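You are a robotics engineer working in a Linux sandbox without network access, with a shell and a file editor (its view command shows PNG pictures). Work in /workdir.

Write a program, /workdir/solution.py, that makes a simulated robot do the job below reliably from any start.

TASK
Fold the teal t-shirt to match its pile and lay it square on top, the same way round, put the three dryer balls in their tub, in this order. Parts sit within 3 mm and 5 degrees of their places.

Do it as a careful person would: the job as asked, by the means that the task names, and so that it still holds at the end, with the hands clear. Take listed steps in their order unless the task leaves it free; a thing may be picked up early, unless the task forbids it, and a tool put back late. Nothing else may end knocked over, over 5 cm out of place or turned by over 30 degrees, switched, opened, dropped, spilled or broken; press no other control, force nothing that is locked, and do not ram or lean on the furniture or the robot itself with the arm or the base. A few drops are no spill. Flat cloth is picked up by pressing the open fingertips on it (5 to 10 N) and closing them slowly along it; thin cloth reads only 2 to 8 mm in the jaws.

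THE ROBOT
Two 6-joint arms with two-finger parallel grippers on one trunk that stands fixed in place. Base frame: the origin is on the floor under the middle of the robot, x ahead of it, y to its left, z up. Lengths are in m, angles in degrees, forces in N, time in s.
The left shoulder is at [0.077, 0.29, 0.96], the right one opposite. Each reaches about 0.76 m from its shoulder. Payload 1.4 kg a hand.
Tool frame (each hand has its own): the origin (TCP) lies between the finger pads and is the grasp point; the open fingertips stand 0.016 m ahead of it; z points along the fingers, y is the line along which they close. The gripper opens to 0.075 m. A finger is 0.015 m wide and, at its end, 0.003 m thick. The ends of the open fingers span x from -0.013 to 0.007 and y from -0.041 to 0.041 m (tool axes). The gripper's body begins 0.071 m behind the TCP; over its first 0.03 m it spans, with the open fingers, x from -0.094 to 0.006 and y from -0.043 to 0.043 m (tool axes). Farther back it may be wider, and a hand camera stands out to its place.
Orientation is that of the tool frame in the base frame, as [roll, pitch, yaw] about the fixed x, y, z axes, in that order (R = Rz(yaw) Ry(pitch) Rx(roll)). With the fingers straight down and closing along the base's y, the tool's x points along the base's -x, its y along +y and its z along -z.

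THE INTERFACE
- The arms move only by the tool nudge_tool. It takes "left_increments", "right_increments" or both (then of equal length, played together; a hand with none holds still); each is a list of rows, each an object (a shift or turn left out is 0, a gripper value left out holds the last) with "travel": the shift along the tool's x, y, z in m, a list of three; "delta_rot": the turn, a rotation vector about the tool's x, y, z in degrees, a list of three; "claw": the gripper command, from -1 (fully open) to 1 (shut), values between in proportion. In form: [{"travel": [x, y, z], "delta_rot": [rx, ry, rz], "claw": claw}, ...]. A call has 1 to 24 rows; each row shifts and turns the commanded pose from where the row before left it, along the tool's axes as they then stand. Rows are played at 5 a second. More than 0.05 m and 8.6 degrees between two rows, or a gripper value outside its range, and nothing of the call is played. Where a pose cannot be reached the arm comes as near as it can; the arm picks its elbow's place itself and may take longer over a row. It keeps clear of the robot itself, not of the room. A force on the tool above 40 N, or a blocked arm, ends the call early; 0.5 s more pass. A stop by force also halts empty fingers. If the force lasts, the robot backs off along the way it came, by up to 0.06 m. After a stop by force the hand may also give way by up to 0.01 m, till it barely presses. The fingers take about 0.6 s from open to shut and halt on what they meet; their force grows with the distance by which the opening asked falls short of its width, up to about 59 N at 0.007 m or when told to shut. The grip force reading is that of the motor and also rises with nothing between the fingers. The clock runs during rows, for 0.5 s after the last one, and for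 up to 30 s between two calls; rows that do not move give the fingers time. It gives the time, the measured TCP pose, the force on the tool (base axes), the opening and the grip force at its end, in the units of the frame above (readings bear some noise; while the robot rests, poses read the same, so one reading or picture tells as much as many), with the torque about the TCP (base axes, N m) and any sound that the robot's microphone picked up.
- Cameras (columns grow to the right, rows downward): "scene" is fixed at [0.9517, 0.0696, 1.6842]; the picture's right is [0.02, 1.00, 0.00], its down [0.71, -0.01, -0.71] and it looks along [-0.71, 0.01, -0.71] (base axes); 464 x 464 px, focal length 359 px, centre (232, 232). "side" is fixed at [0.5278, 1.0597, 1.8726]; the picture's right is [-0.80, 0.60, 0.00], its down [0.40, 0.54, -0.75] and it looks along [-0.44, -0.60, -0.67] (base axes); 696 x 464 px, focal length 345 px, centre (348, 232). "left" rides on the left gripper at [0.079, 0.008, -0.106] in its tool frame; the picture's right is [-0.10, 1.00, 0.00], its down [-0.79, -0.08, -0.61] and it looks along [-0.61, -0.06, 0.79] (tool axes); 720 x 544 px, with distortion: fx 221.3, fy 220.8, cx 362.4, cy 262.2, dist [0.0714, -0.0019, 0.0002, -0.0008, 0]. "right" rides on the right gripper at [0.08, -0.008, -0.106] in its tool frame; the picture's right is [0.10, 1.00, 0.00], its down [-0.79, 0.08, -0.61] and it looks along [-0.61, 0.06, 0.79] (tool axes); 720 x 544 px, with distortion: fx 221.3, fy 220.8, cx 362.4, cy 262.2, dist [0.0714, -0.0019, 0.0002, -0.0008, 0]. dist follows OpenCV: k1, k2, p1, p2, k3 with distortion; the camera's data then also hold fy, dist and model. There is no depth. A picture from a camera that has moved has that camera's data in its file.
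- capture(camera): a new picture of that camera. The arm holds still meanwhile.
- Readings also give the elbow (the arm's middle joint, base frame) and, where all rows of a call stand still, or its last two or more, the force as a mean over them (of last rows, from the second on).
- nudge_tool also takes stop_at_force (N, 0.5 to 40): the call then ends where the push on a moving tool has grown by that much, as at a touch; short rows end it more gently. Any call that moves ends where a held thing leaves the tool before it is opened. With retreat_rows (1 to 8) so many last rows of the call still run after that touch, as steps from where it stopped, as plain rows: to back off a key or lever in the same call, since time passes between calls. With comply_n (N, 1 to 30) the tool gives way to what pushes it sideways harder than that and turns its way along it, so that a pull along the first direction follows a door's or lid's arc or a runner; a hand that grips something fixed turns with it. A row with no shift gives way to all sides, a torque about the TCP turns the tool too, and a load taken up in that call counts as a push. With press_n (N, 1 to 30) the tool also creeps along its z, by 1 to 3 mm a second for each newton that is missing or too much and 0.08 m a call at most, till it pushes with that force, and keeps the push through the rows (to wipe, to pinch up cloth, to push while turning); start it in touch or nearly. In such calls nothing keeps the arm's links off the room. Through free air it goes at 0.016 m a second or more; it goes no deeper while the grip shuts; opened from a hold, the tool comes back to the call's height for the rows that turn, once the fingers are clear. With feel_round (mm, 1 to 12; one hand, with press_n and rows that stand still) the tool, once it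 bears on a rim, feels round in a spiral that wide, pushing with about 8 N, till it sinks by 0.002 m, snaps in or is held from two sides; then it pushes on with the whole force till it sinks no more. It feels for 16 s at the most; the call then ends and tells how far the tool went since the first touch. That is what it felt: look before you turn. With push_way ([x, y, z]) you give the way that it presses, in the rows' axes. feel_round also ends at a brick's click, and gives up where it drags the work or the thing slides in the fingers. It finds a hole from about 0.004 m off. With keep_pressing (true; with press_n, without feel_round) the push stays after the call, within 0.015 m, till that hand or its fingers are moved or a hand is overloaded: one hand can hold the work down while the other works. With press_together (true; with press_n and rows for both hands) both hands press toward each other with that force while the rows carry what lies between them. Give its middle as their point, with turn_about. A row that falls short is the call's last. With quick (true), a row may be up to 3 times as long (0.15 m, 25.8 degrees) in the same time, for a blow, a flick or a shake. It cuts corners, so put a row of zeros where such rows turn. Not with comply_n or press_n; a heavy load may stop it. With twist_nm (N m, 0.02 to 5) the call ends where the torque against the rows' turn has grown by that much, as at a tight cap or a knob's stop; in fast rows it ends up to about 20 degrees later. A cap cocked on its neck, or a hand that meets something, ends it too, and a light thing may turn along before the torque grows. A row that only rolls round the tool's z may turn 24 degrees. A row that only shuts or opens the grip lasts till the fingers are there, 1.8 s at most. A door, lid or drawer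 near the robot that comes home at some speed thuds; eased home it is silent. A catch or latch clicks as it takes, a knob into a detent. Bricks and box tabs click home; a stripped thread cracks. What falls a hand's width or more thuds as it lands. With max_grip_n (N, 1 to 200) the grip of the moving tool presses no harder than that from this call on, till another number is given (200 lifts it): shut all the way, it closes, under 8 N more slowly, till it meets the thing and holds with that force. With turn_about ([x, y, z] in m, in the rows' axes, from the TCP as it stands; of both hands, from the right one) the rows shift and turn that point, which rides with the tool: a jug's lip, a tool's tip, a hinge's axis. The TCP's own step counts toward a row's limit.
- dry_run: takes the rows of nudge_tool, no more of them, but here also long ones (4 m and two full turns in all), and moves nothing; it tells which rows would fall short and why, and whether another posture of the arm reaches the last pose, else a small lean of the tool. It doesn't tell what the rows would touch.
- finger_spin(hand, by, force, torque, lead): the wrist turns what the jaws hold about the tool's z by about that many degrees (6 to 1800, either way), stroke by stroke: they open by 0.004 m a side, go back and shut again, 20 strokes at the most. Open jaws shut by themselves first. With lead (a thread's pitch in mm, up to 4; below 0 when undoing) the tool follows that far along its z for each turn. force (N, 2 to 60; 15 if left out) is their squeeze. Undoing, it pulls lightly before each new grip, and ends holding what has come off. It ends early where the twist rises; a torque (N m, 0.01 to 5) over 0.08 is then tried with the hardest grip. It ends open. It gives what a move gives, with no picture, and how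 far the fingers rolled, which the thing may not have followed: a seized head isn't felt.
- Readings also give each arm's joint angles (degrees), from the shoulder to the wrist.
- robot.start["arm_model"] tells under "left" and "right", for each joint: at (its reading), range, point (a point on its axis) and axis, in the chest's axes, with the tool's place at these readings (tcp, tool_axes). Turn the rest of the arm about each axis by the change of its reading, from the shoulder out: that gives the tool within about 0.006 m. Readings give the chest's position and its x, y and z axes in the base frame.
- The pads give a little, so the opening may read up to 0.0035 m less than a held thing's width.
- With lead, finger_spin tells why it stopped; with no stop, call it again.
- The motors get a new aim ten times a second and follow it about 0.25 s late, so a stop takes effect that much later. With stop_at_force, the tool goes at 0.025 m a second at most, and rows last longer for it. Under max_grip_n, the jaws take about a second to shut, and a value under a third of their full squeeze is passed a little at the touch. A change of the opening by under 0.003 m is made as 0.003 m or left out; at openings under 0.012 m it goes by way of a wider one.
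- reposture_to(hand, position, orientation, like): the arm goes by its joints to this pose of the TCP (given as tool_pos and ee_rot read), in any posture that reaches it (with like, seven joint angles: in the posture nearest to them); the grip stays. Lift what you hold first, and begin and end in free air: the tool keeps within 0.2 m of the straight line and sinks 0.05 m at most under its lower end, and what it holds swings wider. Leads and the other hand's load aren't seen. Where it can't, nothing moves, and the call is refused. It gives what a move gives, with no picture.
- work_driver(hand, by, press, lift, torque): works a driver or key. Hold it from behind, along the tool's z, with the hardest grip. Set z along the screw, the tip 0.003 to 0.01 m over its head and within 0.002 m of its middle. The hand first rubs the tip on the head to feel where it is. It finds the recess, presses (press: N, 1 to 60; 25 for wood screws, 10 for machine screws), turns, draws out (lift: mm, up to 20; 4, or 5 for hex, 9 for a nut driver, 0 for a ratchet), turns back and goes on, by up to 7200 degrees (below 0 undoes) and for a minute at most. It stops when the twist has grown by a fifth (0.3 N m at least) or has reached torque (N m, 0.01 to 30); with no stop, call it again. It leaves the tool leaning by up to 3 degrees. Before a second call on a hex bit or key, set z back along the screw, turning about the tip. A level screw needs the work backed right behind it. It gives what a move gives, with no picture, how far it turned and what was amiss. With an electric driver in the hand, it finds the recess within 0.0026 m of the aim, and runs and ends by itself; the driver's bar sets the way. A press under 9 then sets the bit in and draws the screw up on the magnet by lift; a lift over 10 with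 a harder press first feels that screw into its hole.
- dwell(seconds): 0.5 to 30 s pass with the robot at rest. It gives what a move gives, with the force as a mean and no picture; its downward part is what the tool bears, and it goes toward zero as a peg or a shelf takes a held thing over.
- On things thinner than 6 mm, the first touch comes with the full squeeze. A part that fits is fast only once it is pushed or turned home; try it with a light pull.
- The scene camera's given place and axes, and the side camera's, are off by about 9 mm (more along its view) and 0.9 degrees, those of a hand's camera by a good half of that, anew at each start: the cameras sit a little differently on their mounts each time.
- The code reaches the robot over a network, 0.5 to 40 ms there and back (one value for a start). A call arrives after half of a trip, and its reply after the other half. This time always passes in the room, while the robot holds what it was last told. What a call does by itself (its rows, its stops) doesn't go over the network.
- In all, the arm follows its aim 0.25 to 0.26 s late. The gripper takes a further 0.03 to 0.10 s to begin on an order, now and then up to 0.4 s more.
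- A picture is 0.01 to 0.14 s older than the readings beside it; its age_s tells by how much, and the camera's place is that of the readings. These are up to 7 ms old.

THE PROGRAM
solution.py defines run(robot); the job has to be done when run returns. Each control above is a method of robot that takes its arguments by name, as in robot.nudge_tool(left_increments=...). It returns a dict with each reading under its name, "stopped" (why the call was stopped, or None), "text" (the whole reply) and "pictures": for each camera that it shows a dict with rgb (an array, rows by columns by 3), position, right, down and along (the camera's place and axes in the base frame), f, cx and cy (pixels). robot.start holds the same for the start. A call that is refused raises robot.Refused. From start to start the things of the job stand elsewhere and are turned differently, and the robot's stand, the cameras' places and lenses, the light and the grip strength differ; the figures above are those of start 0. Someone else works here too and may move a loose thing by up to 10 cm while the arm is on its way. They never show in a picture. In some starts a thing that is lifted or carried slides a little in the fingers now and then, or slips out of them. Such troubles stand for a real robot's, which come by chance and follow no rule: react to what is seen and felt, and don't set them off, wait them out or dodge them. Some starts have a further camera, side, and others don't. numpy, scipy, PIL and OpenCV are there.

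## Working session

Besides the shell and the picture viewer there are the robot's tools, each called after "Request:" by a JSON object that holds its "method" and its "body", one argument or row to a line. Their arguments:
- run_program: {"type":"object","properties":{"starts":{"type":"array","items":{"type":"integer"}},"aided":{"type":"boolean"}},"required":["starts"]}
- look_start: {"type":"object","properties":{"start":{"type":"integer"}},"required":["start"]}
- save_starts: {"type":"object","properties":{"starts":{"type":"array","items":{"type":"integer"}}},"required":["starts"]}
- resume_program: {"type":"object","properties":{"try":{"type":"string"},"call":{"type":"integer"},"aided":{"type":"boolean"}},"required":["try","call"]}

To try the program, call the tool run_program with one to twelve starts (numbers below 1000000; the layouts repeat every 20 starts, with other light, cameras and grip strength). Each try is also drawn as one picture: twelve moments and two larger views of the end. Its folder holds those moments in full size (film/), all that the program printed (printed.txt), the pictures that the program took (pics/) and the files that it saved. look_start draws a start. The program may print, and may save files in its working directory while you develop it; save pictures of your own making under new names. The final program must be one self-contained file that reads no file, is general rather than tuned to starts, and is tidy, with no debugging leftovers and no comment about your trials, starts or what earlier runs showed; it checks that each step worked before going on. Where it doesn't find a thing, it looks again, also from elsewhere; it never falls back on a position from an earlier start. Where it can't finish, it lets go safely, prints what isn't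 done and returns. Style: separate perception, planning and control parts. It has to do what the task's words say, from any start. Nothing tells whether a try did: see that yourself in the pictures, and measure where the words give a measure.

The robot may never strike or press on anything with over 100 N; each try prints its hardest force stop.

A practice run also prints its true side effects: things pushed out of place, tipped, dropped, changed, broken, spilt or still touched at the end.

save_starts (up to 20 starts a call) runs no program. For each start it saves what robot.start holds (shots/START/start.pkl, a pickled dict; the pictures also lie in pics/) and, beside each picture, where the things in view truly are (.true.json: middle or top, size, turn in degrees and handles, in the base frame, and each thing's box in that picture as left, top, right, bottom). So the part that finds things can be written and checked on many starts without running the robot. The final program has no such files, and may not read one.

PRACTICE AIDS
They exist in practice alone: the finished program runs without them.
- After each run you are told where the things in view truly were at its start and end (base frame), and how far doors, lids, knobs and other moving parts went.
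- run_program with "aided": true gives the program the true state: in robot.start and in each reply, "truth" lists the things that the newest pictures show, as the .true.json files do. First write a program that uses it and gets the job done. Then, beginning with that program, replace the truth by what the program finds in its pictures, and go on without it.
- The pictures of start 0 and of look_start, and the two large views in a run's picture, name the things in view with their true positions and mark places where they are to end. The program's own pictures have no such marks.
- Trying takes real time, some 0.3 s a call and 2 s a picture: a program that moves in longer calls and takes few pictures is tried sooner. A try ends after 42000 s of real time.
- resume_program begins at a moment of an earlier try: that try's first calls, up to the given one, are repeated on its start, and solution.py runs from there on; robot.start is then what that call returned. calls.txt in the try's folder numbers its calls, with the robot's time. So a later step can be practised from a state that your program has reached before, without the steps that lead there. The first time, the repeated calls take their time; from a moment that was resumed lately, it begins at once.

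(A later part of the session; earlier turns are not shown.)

View /workdir/view/a.png

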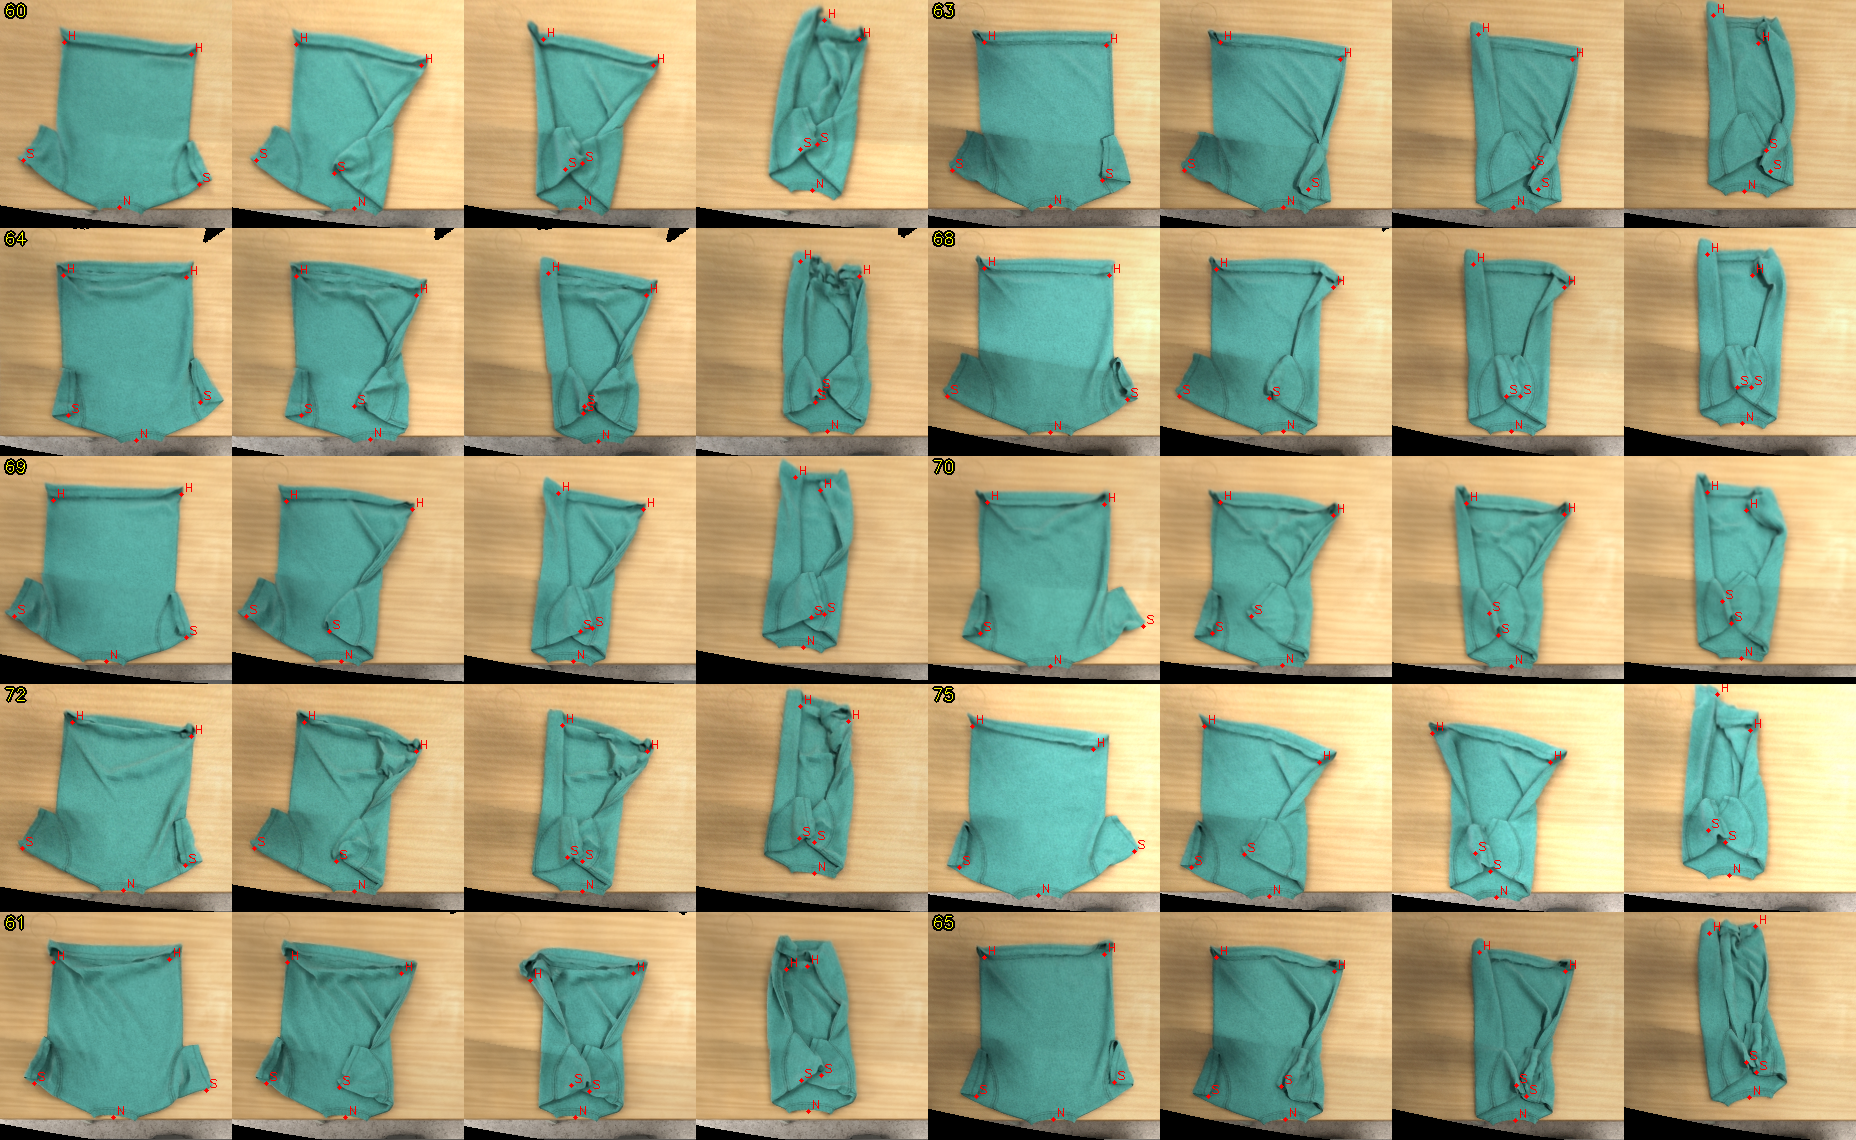

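```bash
cd /workdir; wc -l src/*.py; cat src/32_plans.py
```

```text
   60 src/10_geometry.py
  204 src/20_camera.py
  222 src/22_scene.py
  224 src/24_shirt.py
  150 src/30_motion.py
  205 src/32_plans.py
  131 src/40_control.py
  332 src/50_handling.py
  370 src/60_job.py
 1898 total


# ======================================================================================
# Planning: where to take hold of the shirt, and where to carry it
# ======================================================================================

PINCH_OPENING, PINCH_LEAN = 0.044, 39.0
END_GRIP, END_LEAN = 0.078, 24.0  # from the middle line and from upright, for holding the narrow shirt by an end
SHOULDER_BITE, FOLD_BITE = 0.028, 0.03
EASY_REACH = 0.6  # from a shoulder, within which the fingers stand steep enough to pinch well
ARC = ((0.2, 0.47), (0.5, 0.85), (0.8, 0.51), (1.0, 0.0))
SIDE = {"left": -1, "right": 1}  # the sign of a hand's side, across a shirt whose collar is toward the robot


@dataclass
class Grip:
    """A pinch at the cloth's outline: one finger goes on the cloth, a bite inward from the edge."""
    edge: np.ndarray
    inward: np.ndarray
    bite: float = 0.026
    like: Rotation = None
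    straight: bool = False  # whether the edge runs on to both sides, so that only its distance can be seen
    opening: float = PINCH_OPENING

    def middle(self, table, turn=None):
        """The place midway between the open fingers, both of which must come down on the table."""
        jaws = self.inward if turn is None else unit(turn.apply([0, 1, 0])[:2])
        middle = self.edge + self.bite * self.inward - jaws * np.sign(jaws @ self.inward) * self.opening / 2
        margin = np.abs(jaws) * self.opening / 2 + 0.017
        return np.array([max(middle[0], table.near + margin[0]), min(middle[1], table.left - margin[1])])


def grip_near(cloth, place, **options):
    """A grip at the point of the outline nearest to a place."""
    rim, places = cloth.rim, cloth.places
    edge = rim[np.linalg.norm(rim - place, axis=1).argmin()]
    return Grip(edge, unit(places[np.linalg.norm(places - edge, axis=1) < 0.04].mean(0) - edge), **options)


def grip_at_tip(cloth, place, outward, radius=0.06, **options):
    """A grip at the point that sticks out farthest along outward, near a place."""
    rim = cloth.rim
    apart = np.linalg.norm(rim - place, axis=1)
    rim = rim[apart < max(radius, apart.min() + 0.02)]
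    height = rim @ unit(outward)
    return grip_near(cloth, rim[height > height.max() - 0.004].mean(0), **options)


def grip_along(cloth, place, outward, **options):
    """A grip where the line from a place along outward last leaves the cloth."""
    offsets = cloth.rim - place
    edge = cloth.rim[(offsets @ outward - 10 * (np.abs(offsets @ left_of(outward)) - 0.002).clip(0)).argmax()]
    return Grip(edge, -outward, **options)


def grips_at_tips(cloth, place, count):
    """Grips at points that stick out far from a place, well apart, the farthest first."""
    rim, grips = cloth.rim, []
    while len(rim) and len(grips) < count:
        tip = rim[np.linalg.norm(rim - place, axis=1).argmax()]
        grips.append(grip_at_tip(cloth, tip, tip - place, 0.02))
        rim = rim[np.linalg.norm(rim - tip, axis=1) > 0.05]
    return grips


def grip_at_corner(cloth, spread, corner):
    return grip_at_tip(cloth, spread.place(corner), spread.way_at(corner, (np.sign(corner[0]), -1)))


def hem_grips(cloth, body, side, low=0.0):
    """Grips at one side of the shirt, above a hem that is this far up the body; the lowest in easy reach first."""
    grips = [grip_along(cloth, body.place(up - body.length / 2, 0), side * left_of(body.way), bite=0.022)
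             for up in low + np.arange(0.026, 0.085, 0.008)]
    return sorted(grips, key=lambda grip: max(distance(grip.edge, SHOULDER["left"][:2]), EASY_REACH))


@dataclass
class Laying:
    """How the shirt is hung and laid from one kind of hold."""
    depth: float  # to which it hangs
    widest: float  # that the hands are drawn apart
    side: float  # where they go, left of the board
    end: float  # where they end, beyond the table's near edge
    slide: float  # how far they move on while its low end comes down; with none, that end dips below the table's edge


BY_TIPS = Laying(0.36, 0.56, 0.34, 0.355, 0.09)
BY_SLEEVES = Laying(0.41, 0.39, 0.31, 0.455, 0.09)
BY_HEM = Laying(0.47, 0.335, 0.335, 0.43, 0.0)


def holds_for(cloth, spread):
    """Grips by hand from which a laid shirt will hang more open, each with its laying, the best first."""
    def at_shoulder(across):
        point = shoulder_line(across)
        return point, grip_near(cloth, spread.place(point), bite=0.022), 0.01

    def at_sleeve_tip(side):
        point = np.array(SLEEVE_TIP) * (side, 1)
        return point, grip_at_tip(cloth, spread.place(point), spread.way_at(point, (side, 0.2)), 0.04), 0.0

    corners = [(point, grip_at_corner(cloth, spread, point), 0.04) for point in HEM_CORNERS]
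    pairs = [(corners, BY_HEM)]
    pairs += [((at_shoulder(-across), at_shoulder(across)),
               replace(BY_SLEEVES, depth=shoulder_line(across)[1] + 0.01, widest=2 * across + 0.01))
              for across in (0.19, 0.16, 0.22, 0.13)]
    pairs += [((corner, at_sleeve_tip(-np.sign(corner[0][0]))), BY_TIPS) for corner in corners]
    for pair, laying in pairs if spread.overlap > 0.68 else []:
        grips = sorted((grip for _, grip, _ in pair), key=lambda grip: -grip.edge[1])
        if grips[0].edge[1] - grips[1].edge[1] > 0.1 and all(
                spread.clearance(point) > least and distance(grip.edge, spread.place(point)) < 0.07 for point, grip, least in pair):
            yield {hand: [grip] for hand, grip in zip(HANDS, grips)}, laying


def wearers_right(cloth):
    """The side, across an open body, that is on the wearer's right. The left hand must hold it to lay the shirt front down."""
    return 1 if cloth.shows_print else -1


def grips_to_start_over(cloth, spread):
    """Grips for the left hand at the wearer's right hem corner if the body lies open, else at the tip that the right hand held."""
    if not spread.lies_open():
        return [grip_at_tip(cloth, spread.lay.middle - (0, spread.lay.span / 2), (0.3, -1.0))]
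    body, side = spread.outline(), wearers_right(cloth)
    corner = max(HEM_CORNERS, key=lambda corner: side * body.local(spread.place(corner))[1])
    return [grip_at_corner(cloth, spread, corner)] + hem_grips(cloth, body, side)


def sleeve_grip(cloth, body, side):
    """A grip at the end of a sleeve, the jaws across the shirt."""
    outward = side * left_of(body.way)
    tip = body.place(SLEEVE_TIP[1] - body.length / 2, side * SLEEVE_TIP[0])
    return replace(grip_at_tip(cloth, tip, outward + 0.15 * body.way, 0.12), inward=-outward)


def end_grips(cloth, box, bite):
    """Grips, by hand, at the near end of a narrow shirt, the hands back to back."""
    way = box.way * np.sign(box.way[0])
    return {hand: [grip_along(cloth, box.middle - SIDE[hand] * END_GRIP * left_of(way), -way, bite=bite, straight=True,
                              opening=bite + 0.016, like=attitude(heading_of(way) + 85 * SIDE[hand], END_LEAN))]
            for hand in HANDS}


def levelled(told, seen):
    """The attitude to tell a hand so that its jaws stand level, when it was told one attitude and is seen in another."""
    jaws = seen.apply([0, 1, 0])
    return Rotation.from_rotvec(-np.clip(np.arcsin(jaws[2]), -0.11, 0.11) * unit(np.cross(jaws, [0, 0, 1]))) * told


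def give_at(hand, place):
    """About how far an arm gives way upward for each newton that it presses with at this place."""
    return np.interp(distance(place[:2], SHOULDER[hand][:2]), (0.22, 0.3, 0.38, 0.45, 0.62), (0.0007, 0.0013, 0.0023, 0.003, 0.0045))


def creep_at(hand, place):
    """About how the fingertips slide outward when a stretched arm presses at this place."""
    out = place[:2] - SHOULDER[hand][:2]
    return at(unit(out) * np.interp(np.linalg.norm(out), (0.45, 0.53, 0.58), (0.0, 0.007, 0.018)), 0.0)


def fold_arc(start, end, base, drop):
    """Places that carry a pinched edge over to the far side of a fold without dragging what lies flat."""
    half = distance(start, end) / 2
    return [at(start + share * (end - start), base + max(half * height, drop)) for share, height in ARC]


def carry_pose(hand, tip, heading, lean, pitch, floor, obstacles):
    """A pose with the fingertips at tip and the fingers about down at this heading, as far as reach and room allow."""
    out = bearing(hand, tip)
    wish = Rotation.from_euler("y", -pitch, degrees=True) * attitude(out + np.clip(wrap(heading - out), -95, 95), lean)
    place = tip - fingertip_offset(wish.as_matrix())
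    for _ in range(2):
        turn = lean_into_reach(hand, place[None], Rotation.concatenate([wish]))[0]
        place = tip - fingertip_offset(turn.as_matrix())
    if room_for(place, turn.as_matrix(), floor, obstacles) > 0.012:
        return place, wish
    for turn in rank_attitudes(hand, tip, floor, obstacles, like=turn, tilt=90, above=0.03):
        return tip - fingertip_offset(turn.as_matrix()), turn
    raise Trouble(f"the {hand} hand has no room at {tip.round(2)}")


def pair_places(middle, span, way, height):
    """Places of both hands, span apart and square to a way, the left hand on its left."""
    return {hand: at(middle - SIDE[hand] * left_of(way) * span / 2, height) for hand in HANDS}


# ======================================================================================
# Planning: the balls
# ======================================================================================

def ball_spheres(balls):
    return [np.r_[ball, BALL_RADIUS] for ball in balls]


def rim_spheres(tub):
    corners = tub.corners(-0.01)
    return [np.r_[place, tub.height - 0.012, 0.012] for first, second in zip(corners, np.roll(corners, 1, axis=0))
            for place in np.linspace(first, second, 5, endpoint=False)]


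def free_spots(tub, inside):
    """Places over the tub at which to let a ball go, those clear of the balls in it and near the robot first."""
    spread = tub.width / 2 - BALL_RADIUS - 0.014
    spots = [tub.place(along, across) for along in (-spread, 0, spread) for across in (-spread, spread, 0)]
    return sorted(spots, key=lambda spot: -min([distance(spot, ball[:2]) for ball in inside] + [2.2 * BALL_RADIUS]))
```

```bash
cd /workdir; cat src/50_handling.py
```

```text
# ======================================================================================
# Control: looking about
# ======================================================================================

# Poses (place, lean) from which a hand's camera shows its side of the table: the usual two, then two more.
LOOKOUTS = {"left": [((0.42, 0.22, 1.07), 22), ((0.25, 0.22, 1.05), 13), ((0.3, 0.02, 1.08), 20), ((0.3, 0.45, 1.08), 20)],
            "right": [((0.42, -0.25, 1.07), 22), ((0.26, -0.36, 1.07), 19), ((0.3, -0.5, 1.08), 20), ((0.3, -0.15, 1.08), 20)]}
PARKING = {"left": ((0.3, 0.48, 1.05), 15), "right": LOOKOUTS["right"][1]}
FINGER_LENGTH = 0.016


class Scout:
    """Looks about, and keeps what is known of the table and of the things that stand on it."""

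    def __init__(self, robot, arms):
        self.arms, self.eyes = arms, Eyes(robot, arms)
        self.start_views = {hand: View(robot.start["pictures"][hand], arms.place(hand), arms.turn(hand), arms.opening(hand))
                            for hand in HANDS}
        self.table = self.pile = self.tub = None
        self.shirt = None  # the latest sighting, as long as no hand has gone for the shirt
        self.balls = []

    def go(self, hand, place, lean):
        """Take an empty hand up and to a pose high over the table."""
        arms = self.arms
        if self.table and arms.tip(hand)[2] < self.table.height + 0.1:
            arms.rise([hand], 0.11)
        if distance(arms.aim[hand][0], place) > 0.005:
            arms.swing_to(hand, place, attitude(0, lean), FULL_OPENING)

    def make_way(self, hand):
        """Park the other hand; this one first, if it is the farther over on the wrong side."""
        other = OTHER[hand]
        if self.arms.place(hand)[1] * SIDE[hand] > max(self.arms.place(other)[1] * SIDE[other], 0.1):
            self.go(hand, *PARKING[hand])
        self.go(other, *PARKING[other])

    def find(self, hand, finder):
        """What finder makes of a hand's views from its usual lookouts or, failing that, from more of them; else None."""
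        self.make_way(hand)
        views, found = [], None
        for lookout in LOOKOUTS[hand]:
            self.go(hand, *lookout)
            views.append(self.eyes.look(hand))
            found = finder(views) if len(views) > 1 else None
            if found:
                break
        return found or None

    def calibrate(self):
        views = {hand: [self.start_views[hand]] for hand in HANDS}
        for index in (0, 1):
            self.arms.move({hand: [(LOOKOUTS[hand][index][0], attitude(0, LOOKOUTS[hand][index][1]))] for hand in HANDS},
                           0.7, FULL_OPENING)
            for hand in HANDS:
                views[hand].append(self.eyes.shoot(hand))
        for hand in HANDS:
            self.eyes.calibrate(hand, views[hand])
        return views["left"][1:], views["right"][1:]

    def survey(self):
        """Put the cameras right, and find the table, the pile, the balls and the tub."""
        left, right = self.calibrate()
        height = find_table_height(left + right)
        table = find_table(left + right, height) or self.find("right", lambda views: find_table(left + views, height))
        pile = find_pile(right, height + 0.03) or self.find("right", lambda views: find_pile(views, height + 0.03))
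        if table is None or pile is None:
            raise Trouble("the table with the balls, or the pile, is not in sight")
        rgb, seen = from_above(left, WORK_AREA, height)
        bare = places_of(WORK_AREA, morph(WORK_AREA, is_wood(rgb) & seen, cv2.MORPH_ERODE, 0.07))
        spot = bare[np.linalg.norm(bare - (table.near + 0.18, table.left - 0.15), axis=1).argmin()]
        heights = self.feel_heights({"left": at(spot, height), "right": at(pile.middle, pile.height)})
        self.table = find_table(left + right + list(self.start_views.values()), heights["left"]) or table
        self.pile = find_pile(right, heights["right"]) or pile
        self.balls, self.tub = find_balls(right, self.table.height + BALL_HEIGHT), find_tub(right, self.table)

    def feel_heights(self, places):
        """Lower the fingers onto surfaces that are about at these places; gives the surfaces' heights."""
        arms, heights = self.arms, {}
        arms.move({hand: [(place + (0, 0, 0.12), attitude(bearing(hand, place), 8)), place + (0, 0, 0.04)]
                   for hand, place in places.items()}, (0.5, 0.15), opening=0.02, rest=1)
        sag = {hand: arms.lag(hand)[2] for hand in places}
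        for _ in range(12):
            arms.move({hand: [arms.aim[hand][0] - (0, 0, 0.007)] for hand in places if hand not in heights}, 0.035)
            heights.update({hand: arms.place(hand)[2] - FINGER_LENGTH for hand in places
                            if hand not in heights and arms.lag(hand)[2] - sag[hand] > 0.007})
            if len(heights) == len(places):
                break
        arms.rise(places, 0.12)
        if len(heights) < len(places):
            raise Trouble("there is no surface where one was seen")
        return heights

    def shirt_in(self, views, thickness=0.004):
        """The largest teal thing on the table to the left of the pile; None if there is none."""
        beside_pile = WORK_AREA.points(0)[..., 1] > self.pile.corners(0.03)[:, 1].max()
        cloths = find_cloths(views, self.table.height + thickness, within=self.table.cells(WORK_AREA) & beside_pile)
        return cloths[0] if cloths else None

    def sight_shirt(self, thickness=0.004):
        self.shirt = self.shirt or self.find("left", lambda views: self.shirt_in(views, thickness))
        return self.shirt

    def look_at_shirt(self, thickness=0.004):
        if self.sight_shirt(thickness) is None:
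            raise Trouble("the shirt is not in sight")
        return self.shirt

    def look_at_pile(self):
        pile = self.find("right", lambda views: find_pile(views, self.pile.height))
        if pile is None:
            raise Trouble("the pile is not in sight")
        self.pile = pile
        return pile

    def close_up(self, view, cloth, place, reach):
        """The part of a sighting of the shirt that lies around a place, as a closer view shows it; None if it does not."""
        grid = Grid(place - reach, place + reach)
        within = cloth.grid.value(cloth.seen, grid.points(0))
        return next(iter(find_cloths([view], cloth.height, grid, 0.0005, within)), None)

    def shift_at(self, view, cloth, grip):
        """How far from its place in a sighting a grip shows in a closer view."""
        close = self.close_up(view, cloth, grip.edge, 0.12)
        if close is not None:
            around = np.linalg.norm(close.grid.points(0)[..., :2] - grip.edge, axis=-1) < 0.065
            shift, misfit = find_shift(cloth, close, around, 0.024)
            if misfit < 0.22:
                return grip.inward * (shift @ grip.inward) if grip.straight else shift
        raise Trouble("the shirt is no longer where it was seen")

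    def floor_at(self, place):
        return self.pile.height if self.pile.outside(place) < 0.03 else self.table.height

    def obstacles(self):
        return ball_spheres(self.balls) + (rim_spheres(self.tub) if self.tub else [])


# ======================================================================================
# Control: handling cloth
# ======================================================================================

HOVER, PRESS_FORCE = 0.07, 8.0
LEAST_HOLD = 0.0008
LAY_OVERHANG = 0.025  # by which the edge of a laid shirt comes to lie beyond the fingertips


class Handler:
    """The ways in which the hands take, carry and lay cloth."""

    def __init__(self, arms, scout):
        self.arms, self.scout = arms, scout
        self.holding, self.pressing = set(), False

    def holds(self, hand):
        return self.arms.opening(hand) > LEAST_HOLD

    def headings(self):
        return {hand: self.arms.heading(hand) for hand in self.holding}

    def span(self):
        return distance(self.arms.tip("left")[:2], self.arms.tip("right")[:2])

    def over(self, grip, turn, height):
        """The TCP's place when the fingertips stand this high over a grip."""
        middle = grip.middle(self.scout.table, turn)
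        return at(middle, self.scout.floor_at(middle) + height) - fingertip_offset(turn.as_matrix())

    def choose_grip(self, hand, grips, others=()):
        """The first of these grips that a hand can get at from where it is, and its attitude there; else None."""
        obstacles = self.scout.obstacles() + list(others)
        if OTHER[hand] in self.holding:
            obstacles += hand_body(*self.arms.aim[OTHER[hand]])
        for grip in grips:
            middle = grip.middle(self.scout.table)
            floor = self.scout.floor_at(middle)
            for turn in rank_attitudes(hand, at(middle, floor), floor, obstacles, heading_of(grip.inward), grip.like,
                                       most_lean=PINCH_LEAN):
                if self.arms.can_go({hand: [(self.over(grip, turn, height), turn) for height in (0.15, HOVER, -0.03)]}):
                    return grip, turn
        return None

    def approach(self, choices):
        """Bring each hand over the first of its grips that it can get at; gives these grips and the attitudes."""
        chosen, bodies, self.scout.shirt = {}, [], None
        for hand, grips in choices.items():
            if OTHER[hand] not in self.holding | set(chosen):
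                self.scout.make_way(hand)
            chosen[hand] = self.choose_grip(hand, grips, bodies)
            if chosen[hand] is None:
                raise OutOfReach(f"the {hand} hand cannot get at the shirt")
            grip, turn = chosen[hand]
            self.arms.move({hand: [(self.over(grip, turn, height), turn) for height in (0.15, HOVER)]}, (0.6, 0.3), grip.opening)
            bodies = hand_body(self.over(grip, turn, 0), turn)
        return chosen

    def press(self, poses):
        """Bring the open fingertips down to poses on a surface, and press them on it."""
        arms = self.arms
        resting = {hand: arms.push(hand) for hand in poses}
        depths = {hand: max(PRESS_FORCE * give_at(hand, place) - 0.004, 0.003) for hand, (place, _) in poses.items()}
        arms.move({hand: [(place + (0, 0, 0.018), turn), place - (0, 0, 0.003), place - (0, 0, depths[hand]) - creep_at(hand, place)]
                   for hand, (place, turn) in poses.items()}, (0.14, 0.036, 0.075))
        for _ in range(2):
            missing = {hand: PRESS_FORCE - arms.push(hand) + resting[hand] for hand in poses}
            paths = {hand: [arms.aim[hand][0] - (0, 0, min(missing[hand] * give_at(hand, place), 0.014))]
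                     for hand, (place, _) in poses.items() if missing[hand] > 2}
            if paths:
                arms.move(paths, 0.075)

    def pinch(self, choices, cloth):
        """Take the cloth with each hand at one of its grips; gives the places of this sighting that the hands then hold."""
        arms, chosen = self.arms, self.approach(choices)
        held, empty = {}, list(chosen)
        for deeper in (0.0, 0.008, 0.016):
            shifts, poses = {}, {}
            for hand in empty:
                view, (grip, turn) = self.scout.eyes.look(hand), chosen[hand]
                shifts[hand], turn = self.scout.shift_at(view, cloth, grip), levelled(turn, view.turn)
                chosen[hand] = grip, turn
                poses[hand] = self.over(replace(grip, edge=grip.edge + shifts[hand], bite=grip.bite + deeper), turn, 0), turn
            self.press(poses)
            self.holding, self.pressing = self.holding | set(empty), True
            arms.grip(empty, 0.0)
            held.update({hand: arms.tip(hand)[:2] - shifts[hand] for hand in empty})
            empty = [hand for hand in empty if not self.holds(hand)]
            if not empty:
                return held
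            self.holding -= set(empty)
            arms.rise(empty, 0.06)
            arms.move({hand: [self.over(*chosen[hand], HOVER)] for hand in empty}, 0.2, chosen[empty[0]][0].opening)
        raise Trouble(f"the {empty[0]} hand gets no cloth between its fingers")

    def draw(self, place, way, length):
        """Press the left hand's open fingertips on the cloth at a place, and draw the cloth along the table."""
        arms = self.arms
        grip, turn = self.approach({"left": [Grip(place, left_of(way), bite=PINCH_OPENING / 2)]})["left"]
        self.press({"left": (self.over(grip, turn, 0), turn)})
        arms.move({"left": [arms.aim["left"][0] + at(length * way, 0)]}, 0.05)
        arms.move({"left": [arms.place("left") + (0, 0, height) for height in (0.02, 0.12)]}, (0.15, 0.4))

    def carry(self, routes, speeds, headings, lean=0.0, pitches=0.0):
        """Take the holding hands along the first route that they can go: stations, each a place for every hand's fingertips."""
        scout, arms = self.scout, self.arms
        for stations in routes:
            try:
                paths = {hand: [carry_pose(hand, station[hand], headings[hand], lean, pitch, scout.floor_at(station[hand]),
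                                           scout.obstacles())
                                for station, pitch in zip(stations, np.broadcast_to(pitches, len(stations)))]
                         for hand in stations[0]}
            except Trouble:
                continue
            paces = list(np.broadcast_to(speeds, len(stations)))
            if self.pressing:
                paths = {hand: [arms.place(hand) + (0, 0, 0.005)] + path for hand, path in paths.items()}
                paces.insert(0, 0.2)
            if arms.can_go(paths):
                self.pressing = False
                arms.move(paths, paces)
                if not all(self.holds(hand) for hand in self.holding):
                    raise Trouble("the shirt has slipped out of a hand")
                return stations
        raise Trouble("the hands cannot carry the shirt that way")

    def let_go(self, sweep=None):
        """Open the holding hands and lift them clear, after a sweep that strokes the pinched edge flat if one is given."""
        arms, hands, self.holding, self.pressing = self.arms, sorted(self.holding), set(), False
        if hands:
            with suppress(Trouble):
                arms.grip(hands, 0.03)
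                if sweep is not None:
                    arms.move({hand: [arms.aim[hand][0] + at(sweep, 0)] for hand in hands}, 0.08)
                elif min(arms.turn(hand).apply([0, 0, -1])[2] for hand in hands) < np.cos(np.radians(20)):
                    arms.move({hand: [arms.aim[hand][0] + arms.turn(hand).apply([0, 0, -0.04])] for hand in hands}, 0.2)
            arms.rise(hands, 0.13)

    def put_down(self):
        """Lower whatever the hands still hold onto the free part of the table, and let go."""
        arms, table, self.scout.shirt = self.arms, self.scout.table, None
        with suppress(Trouble):
            for hand in [hand for hand in self.holding if not self.holds(hand)]:
                self.holding.remove(hand)
                self.scout.go(hand, *PARKING[hand])
            tips = {hand: arms.tip(hand) for hand in self.holding}
            middle = np.mean(list(tips.values()) or [at(table.board, 0)], axis=0)
            if middle[2] > table.height + 0.12:
                spot = np.array([table.near + 0.17, table.right + (0.28 if "left" in tips else 0.19)])
                highs = table.height + np.array([0.55, 0.45, 0.35]) if middle[1] < table.right + 0.12 else [middle[2]]
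                self.carry(([{hand: place + tip - middle for hand, tip in tips.items()}
                             for place in (at(middle, high), at(spot, high), at(spot, table.height + 0.09))] for high in highs),
                           0.3, self.headings())
        self.let_go()

    def trail_out(self):
        """Hang the shirt from the left hand and draw it out along the table, which leaves its lowest tip at the far end."""
        table, start = self.scout.table, self.arms.tip("left")
        first, last = np.array([table.near + 0.12, table.right + 0.02]), np.array([table.near + 0.19, table.left - 0.06])
        path = [at((start[:2] + first) / 2, table.height + 0.45), at(first, table.height + 0.6),
                at(last - (0, 0.04), table.height + 0.06), at(last, table.height + 0.02)]
        self.carry([[{"left": place} for place in path]], (0.45, 0.45, 0.3, 0.15), self.headings())

    def hang(self, laying):
        """Lift the shirt clear with both hands and draw it taut; gives the hands' span and their headings."""
        table, arms, span = self.scout.table, self.arms, self.span()
        swing = 90 - heading_of(arms.tip("left") - arms.tip("right"))
        headings = {hand: heading + swing for hand, heading in self.headings().items()}
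        middle, height = np.array([table.near + 0.14, table.right + max(laying.side, 0.31)]), table.height + laying.depth + 0.06
        self.carry([[{hand: arms.tip(hand) + (0, 0, 0.09) for hand in HANDS}]], 0.2, self.headings())
        self.carry([[pair_places(middle, span, AHEAD, height)]], 0.4, headings)
        while span < laying.widest:
            span += 0.02
            self.carry([[pair_places(middle, span, AHEAD, height)]], 0.1, headings)
            if span - self.span() > 0.014:
                return self.span(), headings
        return span, headings

    def lay_out(self, laying):
        """Hang the shirt from both hands, then lay it on the table by drawing it away from the robot."""
        (span, headings), table, depth = self.hang(laying), self.scout.table, laying.depth

        def station(ahead, height):
            return pair_places(np.array([table.near + ahead, table.right + laying.side]), span, AHEAD, table.height + height)

        starts = (-0.035, -0.025, -0.015, 0.0, 0.03)
        first = self.carry(([station(start, depth + 0.04)] for start in starts), 0.15, headings)[0]
        start = first["left"][0] - table.near
        last = self.carry(([station(start + laying.slide, depth - 0.04), station(end - 0.04, 0.07), station(end, 0.02)]
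                           for end in laying.end - np.array([0, 0.015, 0.03])), (0.2, 0.24, 0.12), headings)[-1]
        self.let_go()
        return Lay((last["left"] + last["right"])[:2] / 2 + LAY_OVERHANG * AHEAD, span, -AHEAD)
```

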